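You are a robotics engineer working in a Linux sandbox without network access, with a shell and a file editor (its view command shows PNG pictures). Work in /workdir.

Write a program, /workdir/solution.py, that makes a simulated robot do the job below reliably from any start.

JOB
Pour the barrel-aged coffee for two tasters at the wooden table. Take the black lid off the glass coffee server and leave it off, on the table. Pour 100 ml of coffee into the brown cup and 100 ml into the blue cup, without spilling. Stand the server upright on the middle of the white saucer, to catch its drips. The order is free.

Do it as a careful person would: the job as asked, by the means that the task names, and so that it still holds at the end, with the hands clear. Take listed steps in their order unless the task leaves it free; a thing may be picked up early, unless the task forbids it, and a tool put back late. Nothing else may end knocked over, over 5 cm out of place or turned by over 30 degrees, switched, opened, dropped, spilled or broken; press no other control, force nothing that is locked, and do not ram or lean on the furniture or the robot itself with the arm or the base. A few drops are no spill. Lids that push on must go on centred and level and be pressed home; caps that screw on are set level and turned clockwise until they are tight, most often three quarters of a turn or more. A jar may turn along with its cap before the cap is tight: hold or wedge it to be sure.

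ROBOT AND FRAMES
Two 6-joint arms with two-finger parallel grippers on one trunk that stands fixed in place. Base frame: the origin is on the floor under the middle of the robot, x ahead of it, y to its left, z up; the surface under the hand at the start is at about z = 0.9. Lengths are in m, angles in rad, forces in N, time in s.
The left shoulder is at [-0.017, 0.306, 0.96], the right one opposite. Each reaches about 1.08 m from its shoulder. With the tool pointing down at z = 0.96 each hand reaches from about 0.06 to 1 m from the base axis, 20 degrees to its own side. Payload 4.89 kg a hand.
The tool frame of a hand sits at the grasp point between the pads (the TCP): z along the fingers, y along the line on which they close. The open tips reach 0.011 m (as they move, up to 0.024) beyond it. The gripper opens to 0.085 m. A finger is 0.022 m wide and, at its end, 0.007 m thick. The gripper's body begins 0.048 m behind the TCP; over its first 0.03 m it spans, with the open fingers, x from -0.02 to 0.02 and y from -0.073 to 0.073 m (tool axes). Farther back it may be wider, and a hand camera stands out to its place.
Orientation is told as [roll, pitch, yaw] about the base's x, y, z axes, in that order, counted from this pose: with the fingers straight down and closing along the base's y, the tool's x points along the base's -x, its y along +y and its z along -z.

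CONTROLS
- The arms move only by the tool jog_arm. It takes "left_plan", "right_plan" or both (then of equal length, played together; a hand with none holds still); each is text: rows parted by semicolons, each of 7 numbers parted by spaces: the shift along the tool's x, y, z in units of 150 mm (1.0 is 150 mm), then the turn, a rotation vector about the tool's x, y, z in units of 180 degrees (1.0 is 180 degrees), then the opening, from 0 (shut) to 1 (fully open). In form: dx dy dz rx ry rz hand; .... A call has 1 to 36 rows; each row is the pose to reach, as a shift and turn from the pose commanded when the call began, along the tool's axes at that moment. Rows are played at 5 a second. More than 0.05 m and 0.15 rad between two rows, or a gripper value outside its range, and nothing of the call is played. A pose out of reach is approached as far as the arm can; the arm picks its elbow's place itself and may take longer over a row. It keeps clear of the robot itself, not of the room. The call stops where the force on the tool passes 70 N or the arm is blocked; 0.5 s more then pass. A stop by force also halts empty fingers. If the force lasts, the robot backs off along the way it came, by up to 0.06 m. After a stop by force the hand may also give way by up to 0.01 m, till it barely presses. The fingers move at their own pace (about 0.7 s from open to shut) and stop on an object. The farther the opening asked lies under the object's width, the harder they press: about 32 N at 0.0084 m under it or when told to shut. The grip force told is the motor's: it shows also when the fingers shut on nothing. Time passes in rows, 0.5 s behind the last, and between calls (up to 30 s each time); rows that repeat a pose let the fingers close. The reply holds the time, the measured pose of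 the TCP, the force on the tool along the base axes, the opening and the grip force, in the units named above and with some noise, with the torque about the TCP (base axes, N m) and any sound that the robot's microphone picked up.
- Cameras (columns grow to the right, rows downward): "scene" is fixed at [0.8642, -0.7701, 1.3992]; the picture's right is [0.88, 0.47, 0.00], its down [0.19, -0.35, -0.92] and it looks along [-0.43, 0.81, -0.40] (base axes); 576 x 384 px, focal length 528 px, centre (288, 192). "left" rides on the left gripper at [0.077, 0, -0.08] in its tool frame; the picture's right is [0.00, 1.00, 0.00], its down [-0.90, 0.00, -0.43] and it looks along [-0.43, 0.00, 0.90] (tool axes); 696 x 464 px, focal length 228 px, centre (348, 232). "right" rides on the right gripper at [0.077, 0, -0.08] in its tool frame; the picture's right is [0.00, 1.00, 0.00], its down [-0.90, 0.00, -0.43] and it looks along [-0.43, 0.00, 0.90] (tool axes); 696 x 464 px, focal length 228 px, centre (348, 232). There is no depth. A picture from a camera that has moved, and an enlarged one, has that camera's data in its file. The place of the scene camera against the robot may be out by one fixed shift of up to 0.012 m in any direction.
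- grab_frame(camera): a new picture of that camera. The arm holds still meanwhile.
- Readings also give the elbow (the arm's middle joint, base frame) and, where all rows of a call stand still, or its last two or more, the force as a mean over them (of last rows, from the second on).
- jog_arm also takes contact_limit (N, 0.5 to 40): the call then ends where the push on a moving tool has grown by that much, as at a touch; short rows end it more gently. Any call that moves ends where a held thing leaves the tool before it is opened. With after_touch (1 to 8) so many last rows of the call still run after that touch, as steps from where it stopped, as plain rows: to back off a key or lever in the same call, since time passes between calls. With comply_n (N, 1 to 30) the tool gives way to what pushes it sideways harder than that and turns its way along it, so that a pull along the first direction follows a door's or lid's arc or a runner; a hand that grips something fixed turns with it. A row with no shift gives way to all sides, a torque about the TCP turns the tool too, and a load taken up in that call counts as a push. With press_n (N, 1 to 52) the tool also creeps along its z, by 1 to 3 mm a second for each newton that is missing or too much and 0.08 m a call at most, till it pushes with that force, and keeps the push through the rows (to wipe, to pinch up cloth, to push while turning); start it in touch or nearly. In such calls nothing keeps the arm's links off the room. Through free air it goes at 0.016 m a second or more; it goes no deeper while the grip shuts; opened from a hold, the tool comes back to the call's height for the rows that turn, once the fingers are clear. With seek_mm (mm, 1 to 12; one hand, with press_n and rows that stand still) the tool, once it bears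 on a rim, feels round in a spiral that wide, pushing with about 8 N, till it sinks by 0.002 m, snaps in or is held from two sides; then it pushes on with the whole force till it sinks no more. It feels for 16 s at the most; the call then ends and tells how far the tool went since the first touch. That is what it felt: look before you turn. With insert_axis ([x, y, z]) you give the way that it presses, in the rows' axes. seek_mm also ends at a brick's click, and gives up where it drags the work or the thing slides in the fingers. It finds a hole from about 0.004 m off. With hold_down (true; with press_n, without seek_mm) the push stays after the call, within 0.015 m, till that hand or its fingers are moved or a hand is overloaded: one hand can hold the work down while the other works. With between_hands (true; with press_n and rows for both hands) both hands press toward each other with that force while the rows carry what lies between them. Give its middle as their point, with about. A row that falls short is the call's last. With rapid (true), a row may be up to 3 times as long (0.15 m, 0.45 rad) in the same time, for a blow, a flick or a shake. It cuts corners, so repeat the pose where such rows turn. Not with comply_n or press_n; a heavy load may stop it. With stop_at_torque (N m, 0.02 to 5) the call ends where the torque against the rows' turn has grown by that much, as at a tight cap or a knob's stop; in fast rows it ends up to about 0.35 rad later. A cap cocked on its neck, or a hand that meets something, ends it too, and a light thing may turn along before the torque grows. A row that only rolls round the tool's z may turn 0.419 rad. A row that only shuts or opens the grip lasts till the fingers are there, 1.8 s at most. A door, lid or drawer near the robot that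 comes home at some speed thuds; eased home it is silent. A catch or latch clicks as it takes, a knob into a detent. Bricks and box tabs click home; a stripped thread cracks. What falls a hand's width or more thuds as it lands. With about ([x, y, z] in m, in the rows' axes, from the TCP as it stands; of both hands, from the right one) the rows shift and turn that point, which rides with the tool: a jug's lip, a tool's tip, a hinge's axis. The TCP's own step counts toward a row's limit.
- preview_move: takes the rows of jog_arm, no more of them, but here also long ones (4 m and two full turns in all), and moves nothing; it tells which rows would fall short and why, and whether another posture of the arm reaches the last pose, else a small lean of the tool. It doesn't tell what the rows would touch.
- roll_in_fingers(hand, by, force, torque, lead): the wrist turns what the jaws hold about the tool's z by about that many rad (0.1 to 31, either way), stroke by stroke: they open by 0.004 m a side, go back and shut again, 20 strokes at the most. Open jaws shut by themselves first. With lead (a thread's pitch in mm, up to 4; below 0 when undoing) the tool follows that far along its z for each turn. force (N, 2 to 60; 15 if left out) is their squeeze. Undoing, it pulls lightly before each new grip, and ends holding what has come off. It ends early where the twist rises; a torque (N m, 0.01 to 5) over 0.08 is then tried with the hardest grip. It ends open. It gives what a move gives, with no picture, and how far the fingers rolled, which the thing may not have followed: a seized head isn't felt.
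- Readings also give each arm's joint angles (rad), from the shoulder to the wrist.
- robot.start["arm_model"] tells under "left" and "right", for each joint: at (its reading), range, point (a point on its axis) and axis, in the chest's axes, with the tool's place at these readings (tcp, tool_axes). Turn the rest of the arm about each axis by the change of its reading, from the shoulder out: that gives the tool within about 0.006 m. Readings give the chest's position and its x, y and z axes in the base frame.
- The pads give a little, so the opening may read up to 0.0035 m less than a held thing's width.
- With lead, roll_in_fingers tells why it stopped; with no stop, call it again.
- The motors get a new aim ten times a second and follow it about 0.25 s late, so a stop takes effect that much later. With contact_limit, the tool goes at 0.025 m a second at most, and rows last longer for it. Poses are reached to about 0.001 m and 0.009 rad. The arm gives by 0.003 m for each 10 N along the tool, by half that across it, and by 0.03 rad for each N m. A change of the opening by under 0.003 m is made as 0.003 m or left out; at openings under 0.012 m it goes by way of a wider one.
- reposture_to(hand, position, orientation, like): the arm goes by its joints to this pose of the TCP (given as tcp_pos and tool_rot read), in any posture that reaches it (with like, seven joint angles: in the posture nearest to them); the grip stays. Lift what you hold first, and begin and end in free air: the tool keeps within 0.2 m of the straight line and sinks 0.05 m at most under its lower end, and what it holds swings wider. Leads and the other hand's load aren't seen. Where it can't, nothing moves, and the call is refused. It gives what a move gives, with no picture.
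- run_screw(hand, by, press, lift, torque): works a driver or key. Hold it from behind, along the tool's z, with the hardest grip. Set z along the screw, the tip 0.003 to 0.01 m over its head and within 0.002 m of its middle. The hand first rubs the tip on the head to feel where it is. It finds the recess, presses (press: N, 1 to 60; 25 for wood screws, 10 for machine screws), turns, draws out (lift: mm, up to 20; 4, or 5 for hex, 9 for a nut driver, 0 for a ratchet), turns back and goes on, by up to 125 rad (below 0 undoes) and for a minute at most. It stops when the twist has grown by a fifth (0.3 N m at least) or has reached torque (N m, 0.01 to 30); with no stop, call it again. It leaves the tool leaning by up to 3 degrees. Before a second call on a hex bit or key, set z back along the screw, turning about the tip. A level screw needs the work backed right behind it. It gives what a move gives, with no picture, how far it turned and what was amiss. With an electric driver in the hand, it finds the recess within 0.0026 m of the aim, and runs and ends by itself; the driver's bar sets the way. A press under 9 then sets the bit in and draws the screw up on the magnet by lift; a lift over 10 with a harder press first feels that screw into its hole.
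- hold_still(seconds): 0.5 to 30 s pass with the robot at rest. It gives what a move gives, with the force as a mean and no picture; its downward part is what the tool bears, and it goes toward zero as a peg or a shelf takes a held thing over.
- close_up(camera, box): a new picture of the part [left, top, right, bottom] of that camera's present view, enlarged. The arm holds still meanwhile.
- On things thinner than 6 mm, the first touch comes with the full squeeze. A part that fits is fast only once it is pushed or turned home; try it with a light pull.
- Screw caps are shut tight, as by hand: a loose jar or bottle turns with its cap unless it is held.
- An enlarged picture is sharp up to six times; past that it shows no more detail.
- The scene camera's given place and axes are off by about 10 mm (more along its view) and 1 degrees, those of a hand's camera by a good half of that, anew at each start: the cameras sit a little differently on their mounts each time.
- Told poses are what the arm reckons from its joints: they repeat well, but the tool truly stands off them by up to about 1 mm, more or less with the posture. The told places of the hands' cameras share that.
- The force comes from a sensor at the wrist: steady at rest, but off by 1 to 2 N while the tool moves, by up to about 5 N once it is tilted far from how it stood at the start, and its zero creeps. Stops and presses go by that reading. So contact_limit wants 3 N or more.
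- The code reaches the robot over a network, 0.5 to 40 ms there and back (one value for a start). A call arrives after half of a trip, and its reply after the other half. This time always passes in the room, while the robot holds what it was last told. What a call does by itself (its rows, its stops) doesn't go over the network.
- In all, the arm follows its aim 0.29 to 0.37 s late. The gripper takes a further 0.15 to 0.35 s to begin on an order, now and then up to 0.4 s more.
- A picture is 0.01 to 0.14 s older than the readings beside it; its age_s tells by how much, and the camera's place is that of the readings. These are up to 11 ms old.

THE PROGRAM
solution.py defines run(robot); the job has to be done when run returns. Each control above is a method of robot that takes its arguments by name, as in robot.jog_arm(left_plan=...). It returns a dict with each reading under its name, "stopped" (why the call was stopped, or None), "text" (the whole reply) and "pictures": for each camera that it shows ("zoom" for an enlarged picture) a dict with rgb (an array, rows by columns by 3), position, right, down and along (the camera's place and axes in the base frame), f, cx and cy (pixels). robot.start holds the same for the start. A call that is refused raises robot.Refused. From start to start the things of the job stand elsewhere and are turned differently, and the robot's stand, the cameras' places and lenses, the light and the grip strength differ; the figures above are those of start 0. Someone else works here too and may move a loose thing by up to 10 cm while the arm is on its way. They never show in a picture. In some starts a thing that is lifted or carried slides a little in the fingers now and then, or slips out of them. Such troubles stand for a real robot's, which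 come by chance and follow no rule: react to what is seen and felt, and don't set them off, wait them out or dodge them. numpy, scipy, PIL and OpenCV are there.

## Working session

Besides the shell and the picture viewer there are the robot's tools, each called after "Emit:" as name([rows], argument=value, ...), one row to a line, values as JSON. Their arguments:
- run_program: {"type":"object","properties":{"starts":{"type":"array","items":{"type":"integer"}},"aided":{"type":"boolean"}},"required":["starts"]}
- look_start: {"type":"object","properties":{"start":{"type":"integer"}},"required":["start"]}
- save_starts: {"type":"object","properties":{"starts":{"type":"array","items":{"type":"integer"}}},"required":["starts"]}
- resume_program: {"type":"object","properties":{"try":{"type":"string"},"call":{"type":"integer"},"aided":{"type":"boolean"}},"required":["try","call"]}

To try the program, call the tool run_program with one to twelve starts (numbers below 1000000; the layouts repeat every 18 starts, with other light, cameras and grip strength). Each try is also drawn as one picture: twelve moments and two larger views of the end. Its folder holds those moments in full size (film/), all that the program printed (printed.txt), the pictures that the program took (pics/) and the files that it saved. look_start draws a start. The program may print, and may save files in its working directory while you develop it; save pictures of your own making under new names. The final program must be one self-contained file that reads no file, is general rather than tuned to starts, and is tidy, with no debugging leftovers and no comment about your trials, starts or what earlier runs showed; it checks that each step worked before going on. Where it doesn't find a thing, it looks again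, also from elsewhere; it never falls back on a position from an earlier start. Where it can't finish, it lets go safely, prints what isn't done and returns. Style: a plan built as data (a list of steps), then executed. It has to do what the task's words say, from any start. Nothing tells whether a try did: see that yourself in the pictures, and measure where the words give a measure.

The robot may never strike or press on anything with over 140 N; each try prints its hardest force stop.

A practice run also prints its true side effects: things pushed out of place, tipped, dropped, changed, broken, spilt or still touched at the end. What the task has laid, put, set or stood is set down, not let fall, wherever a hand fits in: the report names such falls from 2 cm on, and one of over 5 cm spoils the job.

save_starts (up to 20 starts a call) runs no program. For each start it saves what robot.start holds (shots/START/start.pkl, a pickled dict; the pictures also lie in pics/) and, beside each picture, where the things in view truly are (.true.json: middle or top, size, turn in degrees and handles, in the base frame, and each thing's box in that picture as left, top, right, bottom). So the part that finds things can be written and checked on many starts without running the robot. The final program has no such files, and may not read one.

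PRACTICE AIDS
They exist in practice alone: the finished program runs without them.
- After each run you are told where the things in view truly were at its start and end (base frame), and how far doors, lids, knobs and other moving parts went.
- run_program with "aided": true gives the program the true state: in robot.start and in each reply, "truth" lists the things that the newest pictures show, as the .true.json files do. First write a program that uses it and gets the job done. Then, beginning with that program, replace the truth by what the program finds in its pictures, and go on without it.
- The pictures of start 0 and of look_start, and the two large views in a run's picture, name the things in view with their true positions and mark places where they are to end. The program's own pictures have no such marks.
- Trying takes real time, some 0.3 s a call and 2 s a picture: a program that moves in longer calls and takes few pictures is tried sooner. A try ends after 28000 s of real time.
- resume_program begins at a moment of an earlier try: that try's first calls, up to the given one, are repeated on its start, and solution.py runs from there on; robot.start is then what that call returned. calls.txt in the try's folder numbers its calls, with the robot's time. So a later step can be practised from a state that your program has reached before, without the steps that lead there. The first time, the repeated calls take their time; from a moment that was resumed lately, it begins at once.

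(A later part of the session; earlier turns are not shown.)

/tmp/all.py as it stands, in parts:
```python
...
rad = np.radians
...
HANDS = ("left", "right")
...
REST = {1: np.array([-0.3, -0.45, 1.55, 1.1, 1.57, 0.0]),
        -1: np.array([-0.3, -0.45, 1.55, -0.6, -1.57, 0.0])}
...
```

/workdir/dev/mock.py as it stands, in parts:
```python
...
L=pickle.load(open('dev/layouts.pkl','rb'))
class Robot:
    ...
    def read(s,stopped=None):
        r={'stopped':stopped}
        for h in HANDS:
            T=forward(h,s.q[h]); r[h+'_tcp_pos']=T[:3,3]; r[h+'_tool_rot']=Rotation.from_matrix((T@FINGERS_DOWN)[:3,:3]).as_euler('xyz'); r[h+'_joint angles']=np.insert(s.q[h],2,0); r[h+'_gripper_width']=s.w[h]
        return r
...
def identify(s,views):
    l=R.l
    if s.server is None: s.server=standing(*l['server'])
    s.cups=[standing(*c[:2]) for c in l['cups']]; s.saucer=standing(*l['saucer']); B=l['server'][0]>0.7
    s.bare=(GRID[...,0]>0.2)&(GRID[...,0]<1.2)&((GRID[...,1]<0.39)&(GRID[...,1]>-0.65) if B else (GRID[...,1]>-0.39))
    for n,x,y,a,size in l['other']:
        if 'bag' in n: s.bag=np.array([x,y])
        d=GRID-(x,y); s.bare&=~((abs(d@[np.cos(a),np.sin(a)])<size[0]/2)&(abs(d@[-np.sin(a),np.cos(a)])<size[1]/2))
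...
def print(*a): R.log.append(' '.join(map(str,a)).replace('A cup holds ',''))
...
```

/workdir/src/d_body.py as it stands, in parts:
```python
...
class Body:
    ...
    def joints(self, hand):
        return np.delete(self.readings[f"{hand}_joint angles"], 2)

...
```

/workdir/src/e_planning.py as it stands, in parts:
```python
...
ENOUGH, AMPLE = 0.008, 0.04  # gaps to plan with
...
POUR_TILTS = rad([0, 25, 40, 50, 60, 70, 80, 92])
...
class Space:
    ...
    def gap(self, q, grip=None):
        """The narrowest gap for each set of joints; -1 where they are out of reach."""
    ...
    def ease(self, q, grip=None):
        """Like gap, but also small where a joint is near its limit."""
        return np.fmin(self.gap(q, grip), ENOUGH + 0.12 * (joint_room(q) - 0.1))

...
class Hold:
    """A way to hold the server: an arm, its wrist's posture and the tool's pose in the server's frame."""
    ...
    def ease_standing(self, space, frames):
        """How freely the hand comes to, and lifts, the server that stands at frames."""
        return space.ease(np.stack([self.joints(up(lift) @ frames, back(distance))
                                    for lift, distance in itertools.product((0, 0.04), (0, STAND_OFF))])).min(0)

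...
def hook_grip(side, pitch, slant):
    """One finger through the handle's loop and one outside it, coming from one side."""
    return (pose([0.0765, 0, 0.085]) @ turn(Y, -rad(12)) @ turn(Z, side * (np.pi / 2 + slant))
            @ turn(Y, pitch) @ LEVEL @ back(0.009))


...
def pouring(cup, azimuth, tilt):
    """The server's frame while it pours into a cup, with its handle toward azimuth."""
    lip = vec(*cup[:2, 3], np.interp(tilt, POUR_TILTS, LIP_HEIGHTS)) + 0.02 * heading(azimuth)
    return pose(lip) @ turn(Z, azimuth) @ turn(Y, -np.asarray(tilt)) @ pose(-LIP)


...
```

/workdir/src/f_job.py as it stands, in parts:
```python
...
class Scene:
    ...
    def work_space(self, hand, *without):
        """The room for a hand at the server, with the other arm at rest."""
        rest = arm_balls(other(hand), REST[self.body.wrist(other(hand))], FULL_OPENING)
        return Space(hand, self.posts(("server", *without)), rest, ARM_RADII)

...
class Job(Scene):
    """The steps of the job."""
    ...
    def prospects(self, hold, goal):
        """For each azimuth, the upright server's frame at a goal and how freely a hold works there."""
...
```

```bash
cd /workdir; cat dev/mock.py; cat dev/v4.py; for s in 0 1 2 4 5; do grep " ml " runs/017_start$s/log.txt | awk '$4>3{print; exit}'; done
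```

```text
import sys,pickle,glob,time,traceback
src=''.join(open(f).read() for f in sorted(glob.glob('src/*.py'))); exec(compile(src,'all.py','exec')); open('/tmp/all.py','w').write(src)
import linecache; linecache.cache['all.py']=(len(src),None,src.splitlines(True),'all.py')
np.set_printoptions(precision=2,suppress=True,linewidth=200)
L=pickle.load(open('dev/layouts.pkl','rb'))
class Robot:
    class Refused(Exception): pass
    def __init__(s,i):
        st=pickle.load(open(f'shots/{i}/start.pkl','rb')); s.q={h:np.delete(st[h+'_joint angles'],2) for h in HANDS}; s.w={h:0.085 for h in HANDS}; s.start=s.read(); s.n=0; s.mingap=1; s.rows=0
    def read(s,stopped=None):
        r={'stopped':stopped}
        for h in HANDS:
            T=forward(h,s.q[h]); r[h+'_tcp_pos']=T[:3,3]; r[h+'_tool_rot']=Rotation.from_matrix((T@FINGERS_DOWN)[:3,:3]).as_euler('xyz'); r[h+'_joint angles']=np.insert(s.q[h],2,0); r[h+'_gripper_width']=s.w[h]
        return r
    def jog_arm(s,left_plan=None,right_plan=None,contact_limit=None,**k):
        h='left' if left_plan else 'right'; rows=np.array([[float(a) for a in r.split()] for r in (left_plan or right_plan).split(';')]); s.n+=1; s.rows+=len(rows)
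        assert len(rows)<=36
        T0=forward(h,s.q[h]); P=np.array([T0]+[T0@nudge(r[:6]*ROW_UNITS) for r in rows]); d=offset(P[:-1],P[1:])
        assert norm(d[:,:3]).max()<0.05 and norm(d[:,3:]).max()<0.15
        down=contact_limit and P[-1][2,3]<T0[2,3]-0.005 and norm(P[-1][:2,3]-T0[:2,3])<0.003
        if down: P=np.array([T0,up(0.008)@P[-1]])
        for T in P[1:]:
            q=inverse(h,np.sign(s.q[h][4]),T)
            if np.isnan(q[0]): s.log.append('UNREACH'); continue
            if np.abs(q-s.q[h]).max()>1.2: s.log.append('JUMP')
            s.q[h]=q
            j=s.job
            if j.cups:
                sp=j.space(h,['server']); g=float(sp.gap(q))
                s.mingap=min(s.mingap,g)
        o=rows[-1,6]*0.085; s.w[h]=o if o>0 else (0.045 if s.w[h]>0.04 else 0.011)
        return s.read('as much as was asked' if down else None)
    def reposture_to(s,hand,like,**k): s.q[hand]=np.delete(like,2); return s.read()
class FV:
    def __init__(s,cam,eye): s.camera=cam; s.eye=eye; s.wood_colour=np.ones(3)
Body.look=lambda s,h: FV(h,(s.tool(h)@CAMERA_MOUNT)[:3,3]); Body.zoom=lambda s,v,*a:v
fit_outline=lambda views,kind,frame,*a:(frame,1.0)
def search(views,kind,**k): return [(GRID[k['allowed']].mean(0),1.0)]
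def coffee_in(view,cup):
    j=R.job; key=tuple(cup[:2,3]); t=np.degrees(np.arccos(min(1,j.held_server()[2,2]))) if j.hold else 0
    left=min(R.left,np.interp(t,[40,50,60,65,70,75,80,85,90,95],[640,490,330,260,195,140,90,50,20,0])); R.vol[key]=R.vol.get(key,0)+R.left-left; R.left=left; return R.vol[key]
def identify(s,views):
    l=R.l
    if s.server is None: s.server=standing(*l['server'])
    s.cups=[standing(*c[:2]) for c in l['cups']]; s.saucer=standing(*l['saucer']); B=l['server'][0]>0.7
    s.bare=(GRID[...,0]>0.2)&(GRID[...,0]<1.2)&((GRID[...,1]<0.39)&(GRID[...,1]>-0.65) if B else (GRID[...,1]>-0.39))
    for n,x,y,a,size in l['other']:
        if 'bag' in n: s.bag=np.array([x,y])
        d=GRID-(x,y); s.bare&=~((abs(d@[np.cos(a),np.sin(a)])<size[0]/2)&(abs(d@[-np.sin(a),np.cos(a)])<size[1]/2))
Scene.identify=identify
_init=Job.__init__
def init(s,r): _init(s,r); r.job=s
Job.__init__=init
ID={id(h):n for h,n in zip(HOOKS,itertools.product('LR',(1,-1),(1,-1),*HOOK_ANGLES))}
_rh=Job.reach_handle
def rh(s,hold,*a): R.log.append(ID.get(id(hold),'pinch '+hold.hand)); return _rh(s,hold,*a)
Job.reach_handle=rh
import builtins
def print(*a): R.log.append(' '.join(map(str,a)).replace('A cup holds ',''))
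def perturbed(l,rng):
    l=pickle.loads(pickle.dumps(l))
    for _ in range(100):
        k=rng.integers(4); d=heading(rng.uniform(0,7))[:2]*rng.uniform(0.05,0.1)
        P=[np.array(l['server'][:2]),*[np.array(c[:2]) for c in l['cups']],np.array(l['saucer'])]; p=P[k]+d
        O=[np.array(o[1:3]) for o in l['other']]
        if min(norm(p-x) for i,x in enumerate(P+O) if i!=k)>0.16 and 0.27<p[0]<1.06 and -0.32<p[1]<0.32:
            if k==0: l['server']=(*p,l['server'][2]+rng.uniform(-0.5,0.5))
            elif k==3: l['saucer']=p
            else: l['cups'][k-1]=(*p,0)
            R.log.append(f'moved {k} to {p}'); return l
    return l
for a in sys.argv[1:]:
    n=int(a); i=n%18; R=Robot(i); R.log=[]; R.l=L[i] if n<18 else perturbed(L[i],np.random.default_rng(n)); R.left=300; R.vol={}; t=time.time()
    try: run(R)
    except Exception: traceback.print_exc(limit=-3)
    builtins.print(n,'%.0fs calls %d rows %d gap %.0f'%(time.time()-t,R.n,R.rows,R.mingap*1000),*[x for k,x in enumerate(R.log) if k==0 or x!=R.log[k-1]],flush=True)
import sys; sys.path.insert(0,'dev')
exec(open('dev/show.py').read().split("if __name__")[0])
exec(open('dev/v1.py').read().split("if __name__")[0].split('np.set_printoptions')[1].split('\n',1)[1])
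import time
np.set_printoptions(precision=1)
for f in sys.argv[1:]:
    d=pickle.load(open(f,'rb'))[:10]; tr=truths(d); t0=time.time()
    mounts={c:np.zeros(6) for c in HANDS}; views=[View(x[0],x[1],mounts,0.085) for x in d]
    calibrate(views,[(kind,standing(*xy)) for kind,count in(("cup",2),("saucer",1)) for xy,score in search(views,kind,count,0.008) if score>0.4],mounts)
    out=[]
    for xy,sc in search(views,'server',3):
        fr,sh=fit_outline(views,'collar',standing(*xy),(0.012,0.005)); az,cl=handle_azimuth(views,fr[:2,3],TABLE_Z); F,s2=fit_outline(views,'server',standing(*fr[:2,3],az))
        if norm(xy-tr['server'])<0.03: out.append('TRUE %.2f col %s %.2f clar %.2f az %.1f fit %s %.1f sh %.2f'%(sc,(fr[:2,3]-tr['server'])*1000,sh,cl,np.degrees(wrap(az-tr['az'])),(F[:2,3]-tr['server'])*1000,np.degrees(wrap(azimuth_of(F)-tr['az'])),s2))
        else: out.append('(%.2f %.2f %.2f)'%(sc,cl,s2))
    print(f[5:].replace('survey',''),*sorted(out,reverse=True),'%.0fs'%(time.time()-t0),flush=True)
[69 151s] ml 19.1 tilt 69.68 [68] w 0.0112
[68 153s] ml 37.0 tilt 66.27 [63] w 0.0108
[66 144s] ml 14.6 tilt 62.87 [62] w 0.0108
[70 160s] ml 35.8 tilt 66.68 [65] w 0.0108
[66 142s] ml 37.8 tilt 66.46 [66] w 0.0111
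```

```bash
cd /workdir; export OMP_NUM_THREADS=1 OPENBLAS_NUM_THREADS=1; cat > dev/p4.py <<'EOF'
import sys; args=sys.argv[1:]; sys.argv=sys.argv[:1]
exec(open('dev/mock.py').read())
for a in args:
    i=int(a); R=Robot(i); R.log=[]; R.l=L[i]; j=Job(R); j.identify([])
    for h in HANDS: R.q[h]=REST[1]
    j.body.readings.update(R.read())
    builtins.print(i,'server',np.array(L[i]['server']).round(2),'cups',[np.round(c[:2],2).tolist() for c in L[i]['cups']],'saucer',np.round(L[i]['saucer'],2),'bag',j.bag)
    for goal in (0,1,'saucer','take'):
        row=[]
        for slant in (0,7,14,28,40):
            best=(-1,)
            for hand,wrist,side,pitch in itertools.product(HANDS,(1,-1),(1,-1),(8,16,23,30)):
                h=Hold(hand,wrist,hook_grip(side,rad(pitch),rad(slant)))
                e=h.ease_standing(j.work_space(hand),j.server[None]) if goal=='take' else j.prospects(h,goal)[1]
                best=max(best,(e.max(),hand[0],wrist,side,pitch,int((e>ENOUGH).sum())))
            row.append('%d: %.0f %s'%(slant,best[0]*1000,''.join(str(x)+' ' for x in best[1:]) if best[0]>0 else ''))
        if not float(row[0].split()[1])>20: builtins.print('   ',goal,' | '.join(row))
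EOF
python3 dev/p4.py $(seq 0 17)
```

```text
0 server [ 0.51 -0.28 -0.16] cups [[0.33, -0.23], [0.36, 0.09]] saucer [0.72 0.1 ] bag [0.51 0.24]
1 server [ 0.76  0.22 -1.31] cups [[0.97, 0.04], [0.7, -0.13]] saucer [ 0.37 -0.05] bag [ 0.79 -0.33]
2 server [ 0.51 -0.27 -1.95] cups [[0.27, 0.12], [0.69, 0.06]] saucer [1.03 0.16] bag [0.56 0.33]
3 server [0.62 0.1  0.33] cups [[0.28, 0.06], [0.34, 0.33]] saucer [0.94 0.06] bag [0.51 0.38]
4 server [ 0.53 -0.13 -1.66] cups [[0.4, -0.09], [0.42, 0.25]] saucer [0.83 0.12] bag [0.59 0.38]
5 server [ 0.39 -0.1  -2.67] cups [[0.41, 0.2], [0.72, -0.04]] saucer [1.   0.08] bag [0.56 0.33]
6 server [ 0.52 -0.3   2.95] cups [[0.34, -0.09], [0.73, 0.03]] saucer [ 0.97 -0.02] bag [0.51 0.22]
7 server [0.79 0.15 0.91] cups [[1.03, -0.07], [0.8, -0.2]] saucer [ 0.38 -0.08] bag [ 0.89 -0.46]
    0 0: 5 r -1 -1 8 0  | 7: 14 r 1 -1 16 2  | 14: 18 r 1 -1 16 1  | 28: 19 r 1 -1 16 2  | 40: 25 r 1 -1 8 1 
8 server [ 0.6  -0.28 -2.01] cups [[0.28, 0.11], [0.53, 0.15]] saucer [ 0.98 -0.04] bag [0.51 0.29]
9 server [ 0.52 -0.05  0.75] cups [[0.3, -0.05], [0.57, 0.15]] saucer [ 0.8  -0.02] bag [0.42 0.33]
10 server [ 0.4  -0.11 -0.86] cups [[0.42, 0.22], [0.41, 0.07]] saucer [0.94 0.07] bag [0.55 0.38]
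11 server [ 0.9   0.16 -0.49] cups [[1.01, -0.05], [1.04, -0.21]] saucer [0.4  0.02] bag [ 0.89 -0.29]
    1 0: -20  | 7: -14  | 14: -8  | 28: 1 r 1 1 8 0  | 40: 15 r 1 1 8 1 
    take 0: -13  | 7: -31  | 14: -1000  | 28: -1000  | 40: -1000 
12 server [ 0.51 -0.06 -0.84] cups [[0.3, 0.01], [0.69, 0.14]] saucer [ 0.86 -0.05] bag [0.51 0.22]
13 server [ 0.56 -0.24 -0.19] cups [[0.28, 0.06], [0.63, 0.13]] saucer [1.06 0.11] bag [0.54 0.33]
    saucer 0: -11  | 7: 0 l 1 1 30 0  | 14: 10 l 1 1 30 1  | 28: 20 l 1 1 30 2  | 40: 27 l 1 1 30 3 
14 server [ 0.86  0.22 -1.1 ] cups [[0.99, -0.03], [0.74, 0.03]] saucer [ 0.28 -0.08] bag [ 0.82 -0.33]
15 server [ 0.44 -0.2  -2.81] cups [[0.46, -0.01], [0.36, 0.14]] saucer [0.77 0.  ] bag [0.51 0.2 ]
16 server [ 0.46 -0.22  1.8 ] cups [[0.39, 0.18], [0.65, 0.06]] saucer [0.96 0.06] bag [0.56 0.33]
17 server [ 0.45 -0.16  2.91] cups [[0.27, 0.34], [0.56, 0.15]] saucer [0.96 0.06] bag [0.51 0.37]
```

```bash
cd /workdir; export OMP_NUM_THREADS=1 OPENBLAS_NUM_THREADS=1; cat > dev/p5.py <<'EOF'
import sys; args=sys.argv[1:]; sys.argv=sys.argv[:1]
exec(open('dev/mock.py').read())
P=builtins.print
i=int(args[0]); goal=int(args[1]); R=Robot(i); R.log=[]; R.l=L[i]; j=Job(R); j.identify([])
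P([o for o in L[i]['other']])
for h in HANDS: R.q[h]=REST[1]
j.body.readings.update(R.read())
AZ=rad(np.arange(0,360,5))
for bag in (j.bag,None):
  j.bag=bag; out=[]
  for hand,wrist,side,pitch,slant in itertools.product(HANDS,(1,-1),(1,-1),(0,8,16,23,30,38),(0,12)):
    h=Hold(hand,wrist,hook_grip(side,rad(pitch),rad(slant)))
    fr=pouring(j.cups[goal],AZ[:,None],POUR_TILTS); q=h.joints(fr); sp=j.work_space(hand,goal); e=sp.ease(q,h.grip); k=np.argmax(e.min(1))
    if e[k].min()>-0.5: out.append((e[k].min(),hand,wrist,side,pitch,slant,k*5,(e[k]*1000).round(),(sp.gap(q[k],h.grip)*1000).round(),q[k,np.argmin(e[k])]))
  P('bag',bag)
  for o in sorted(out,key=lambda o:-o[0])[:8]: P(*o[1:])
EOF
python3 dev/p5.py 11 1; python3 dev/p5.py 7 0 | head -10
```

```text
[('kitchen scale', np.float64(0.56), np.float64(0.23), np.float64(-1.5707963267948966), [0.17, 0.22, 0.018]), ('teaspoon', np.float64(0.57), np.float64(-0.23), np.float64(-0.10471975511965978), [0.14, 0.029, 0.014]), ('coffee bag', np.float64(0.892), np.float64(-0.287), np.float64(-1.9024088846738192), [0.107, 0.075, 0.184])]
bag [ 0.89 -0.29]
right 1 1 0 12 280 [11. 28. 17.  4. -4. -1. -8. -5.] [13. 28. 17.  4. -4. -1. -8. -5.] [-0.06  0.99  0.91  3.26  1.35  1.49]
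right 1 -1 0 12 135 [ 4. 20. 10. -1. -6. -1. -7. -8.] [13. 20. 10. -1. -6. -1. -7. -8.] [-0.1   1.03  0.82  3.08  0.66 -1.59]
right 1 1 8 12 275 [  6.  13.   7.  -0.  -4.  -9. -11.  -9.] [  6.  13.   7.  -0.  -4.  -9. -11.  -9.] [0.02 0.99 0.91 3.27 1.65 1.52]
right 1 -1 8 12 130 [ -2.  28.   6.  -5.  -8.  -6. -12. -11.] [ 26.  28.   6.  -5.  -8.  -6. -12. -11.] [-0.07  1.01  0.88  3.13  0.68 -1.76]
right 1 -1 0 0 105 [-12. -11. -13. -13. -15. -14. -10. -16.] [-12. -11. -13. -13. -15. -14. -10. -16.] [ 0.08  1.08  0.86  3.51  1.38 -1.33]
right -1 -1 0 0 105 [ 30.  28.   3.  -9. -15. -14.  -7. -16.] [ 30.  28.   3.  -9. -15. -14.  -7. -16.] [ 0.08  0.96  0.57 -0.04 -1.38  1.82]
right 1 1 16 12 280 [ 22.  24.  14.   1. -11. -16. -13. -15.] [ 22.  24.  14.   1. -11. -16. -13. -15.] [-0.    1.01  0.88  3.22  1.65  1.67]
right 1 -1 16 12 95 [ 11.  -5. -15. -17. -15. -14.  -8. -19.] [ 11.  -5. -15. -17. -15. -14.  -8. -19.] [ 0.03  1.05  0.84  3.32  1.19 -1.33]
bag None
right 1 1 23 12 275 [29. 44. 38. 26. 25. 31. 45. 50.] [53. 57. 38. 26. 25. 31. 45. 53.] [0.02 1.   0.86 3.11 1.83 1.87]
right -1 1 0 0 280 [37. 37. 38. 26. 25. 31. 45. 51.] [49. 49. 38. 26. 25. 31. 45. 62.] [-0.11  0.98  0.59 -0.   -1.29 -1.26]
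right 1 1 38 12 290 [32. 43. 38. 26. 25. 31. 45. 38.] [40. 49. 38. 26. 25. 31. 45. 38.] [0.03 1.09 0.65 2.94 1.84 1.8 ]
right 1 1 16 12 290 [30. 34. 38. 26. 25. 31. 45. 59.] [34. 41. 38. 26. 25. 31. 45. 62.] [-0.09  1.04  0.79  3.12  1.35  1.76]
right 1 1 16 0 290 [25. 39. 38. 26. 25. 31. 34. 29.] [40. 43. 38. 26. 25. 31. 34. 29.] [-0.07  1.13  0.76  3.37  1.42  1.86]
right -1 1 8 0 265 [48. 50. 38. 26. 25. 31. 45. 46.] [62. 57. 38. 26. 25. 31. 45. 67.] [ 0.02  0.94  0.64 -0.04 -1.81 -1.25]
right 1 1 8 12 290 [27. 31. 34. 26. 25. 31. 45. 54.] [27. 35. 38. 26. 25. 31. 45. 59.] [-0.13  1.07  0.77  3.15  1.18  1.76]
right 1 1 30 12 280 [37. 45. 38. 26. 25. 31. 45. 43.] [51. 57. 38. 26. 25. 31. 45. 45.] [0.04 1.03 0.78 3.03 1.87 1.86]
[('teaspoon', np.float64(0.57), np.float64(-0.33), np.float64(-0.10471975511965978), [0.14, 0.029, 0.014]), ('kitchen scale', np.float64(0.56), np.float64(0.13), np.float64(-1.5707963267948966), [0.17, 0.22, 0.018]), ('coffee bag', np.float64(0.892), np.float64(-0.462), np.float64(-1.9024088846738192), [0.107, 0.075, 0.184])]
bag [ 0.89 -0.46]
right 1 -1 23 12 105 [24. 43. 38. 26. 25. 31. 39. 24.] [66. 57. 38. 26. 25. 31. 39. 24.] [ 0.42  1.2   0.42  2.74  1.82 -2.8 ]
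right -1 -1 0 0 120 [54. 45. 38. 26. 25. 31. 34. 23.] [74. 57. 38. 26. 25. 31. 45. 63.] [ 0.18  1.09  0.33 -0.16 -1.22  1.82]
right -1 1 0 0 280 [48. 44. 38. 26. 25. 31. 33. 23.] [48. 57. 38. 26. 25. 31. 45. 63.] [ 0.16  1.09  0.33 -0.16 -1.56 -1.82]
right 1 -1 16 12 105 [20. 44. 38. 26. 25. 31. 44. 34.] [59. 57. 38. 26. 25. 31. 44. 34.] [ 0.43  1.24  0.43  2.91  1.87 -2.83]
right 1 -1 8 12 105 [16. 38. 38. 26. 25. 31. 45. 46.] [38. 57. 38. 26. 25. 31. 45. 46.] [ 0.44  1.32  0.36  3.06  1.92 -2.87]
right 1 1 16 12 270 [12. 39. 38. 26. 25. 31. 45. 26.] [24. 39. 38. 26. 25. 31. 45. 46.] [0.04 0.95 1.01 3.21 1.47 2.89]
right -1 -1 8 0 125 [34. 23. 26. 26. 25. 26. 20.  9.] [73. 57. 38. 26. 25. 31. 45. 50.] [ 0.11  1.16  0.21 -0.16 -0.93  1.84]
right -1 1 8 0 275 [34. 23. 27. 26. 25. 27. 20.  9.] [63. 57. 38. 26. 25. 31. 45. 57.] [ 0.23  1.16  0.21 -0.17 -1.85 -1.82]
```

Emit:
look_start(start=11)

```text
time: 0.0
left_tcp_pos: [0.4873, 0.2769, 1.2493]
left_tool_rot: [0.0, 0.0, 0.0]
left_contact_force: [0.0, 0.0, 0.0]
left_moment: [0.0, 0.0, 0.0]
left_gripper_width: 0.0852
left_finger_force: 0.0
left_joint angles: [0.021, -0.11, 0.0, 1.398, 1.29, 1.571, 0.021]
left_elbow: [0.0131, 0.4139, 1.3822]
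right_tcp_pos: [0.3604, -0.143, 1.294]
right_tool_rot: [0.003, 0.002, 0.0]
right_contact_force: [0.0, 0.0, 0.0]
right_moment: [0.0, 0.0, 0.0]
right_gripper_width: 0.0852
right_finger_force: 0.0
right_joint angles: [0.408, -0.173, 0.0, 1.332, 1.159, 1.567, 0.408]
right_elbow: [-0.0101, -0.4429, 1.379]
chest position: [0.0, 0.0, 0.9601]
chest axes: [[1.0, 0.0, 0.0], [0.0, 1.0, 0.0], [0.0, 0.0, 1.0]]
pictures: runs/018_start11/pics/000_scene.png, runs/018_start11/pics/000_right.png, runs/018_start11/pics/000_left.png
```

View /workdir/runs/018_start11/pics/000_scene.png

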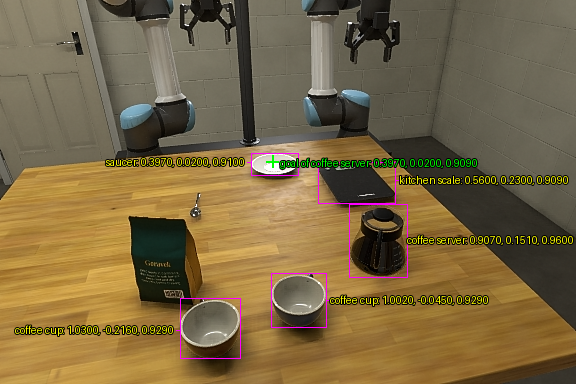

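```bash
cd /workdir; export OMP_NUM_THREADS=1 OPENBLAS_NUM_THREADS=1; python3 dev/show.py runs/017_start*/v02[678]_server.pkl; grep -h "^\[2[678] .*fit server 1 " runs/017_start*/log.txt | cut -c1-200
```

```text
[26 67s] fit server 1 0.5163 -0.2833 0.9000 az -8.7 tilt 0.0 share 0.34 moved [3.756 0.032 0.   ] [0.  0.  0.1] T(0.5138 -0.2812 0.9000 az -9 tilt 0)
[26 68s] fit server 1 0.7637 0.2175 0.9000 az -76.7 tilt 0.0 share 0.51 moved [1.852 1.448 0.   ] [ 0.   0.  -1.2] T(0.7611 0.2169 0.9000 az -75 tilt 0)
[26 66s] fit server 1 0.5159 -0.2738 0.9000 az -115.3 tilt 0.0 share 0.40 moved [-0.366  4.259  0.   ] [ 0.   0.  -2.8] T(0.5112 -0.2745 0.9000 az -112 tilt 0)
[26 66s] fit server 1 0.6277 0.1023 0.9000 az -1.2 tilt 0.0 share 0.26 moved [ 4.058 -2.111  0.   ] [  0.    0.  -20.3] T(0.6233 0.1033 0.9000 az 19 tilt 0)
[26 67s] fit server 1 0.5339 -0.1332 0.9000 az -97.8 tilt 0.0 share 0.40 moved [0.336 4.253 0.   ] [ 0.   0.  -2.9] T(0.5310 -0.1317 0.9000 az -95 tilt 0)
[26 67s] fit server 1 0.3873 -0.1002 0.9000 az -152.5 tilt 0.0 share 0.44 moved [-0.967  0.962  0.   ] [ 0.  0. -0.] T(0.3871 -0.0989 0.9000 az -153 tilt 0)
```

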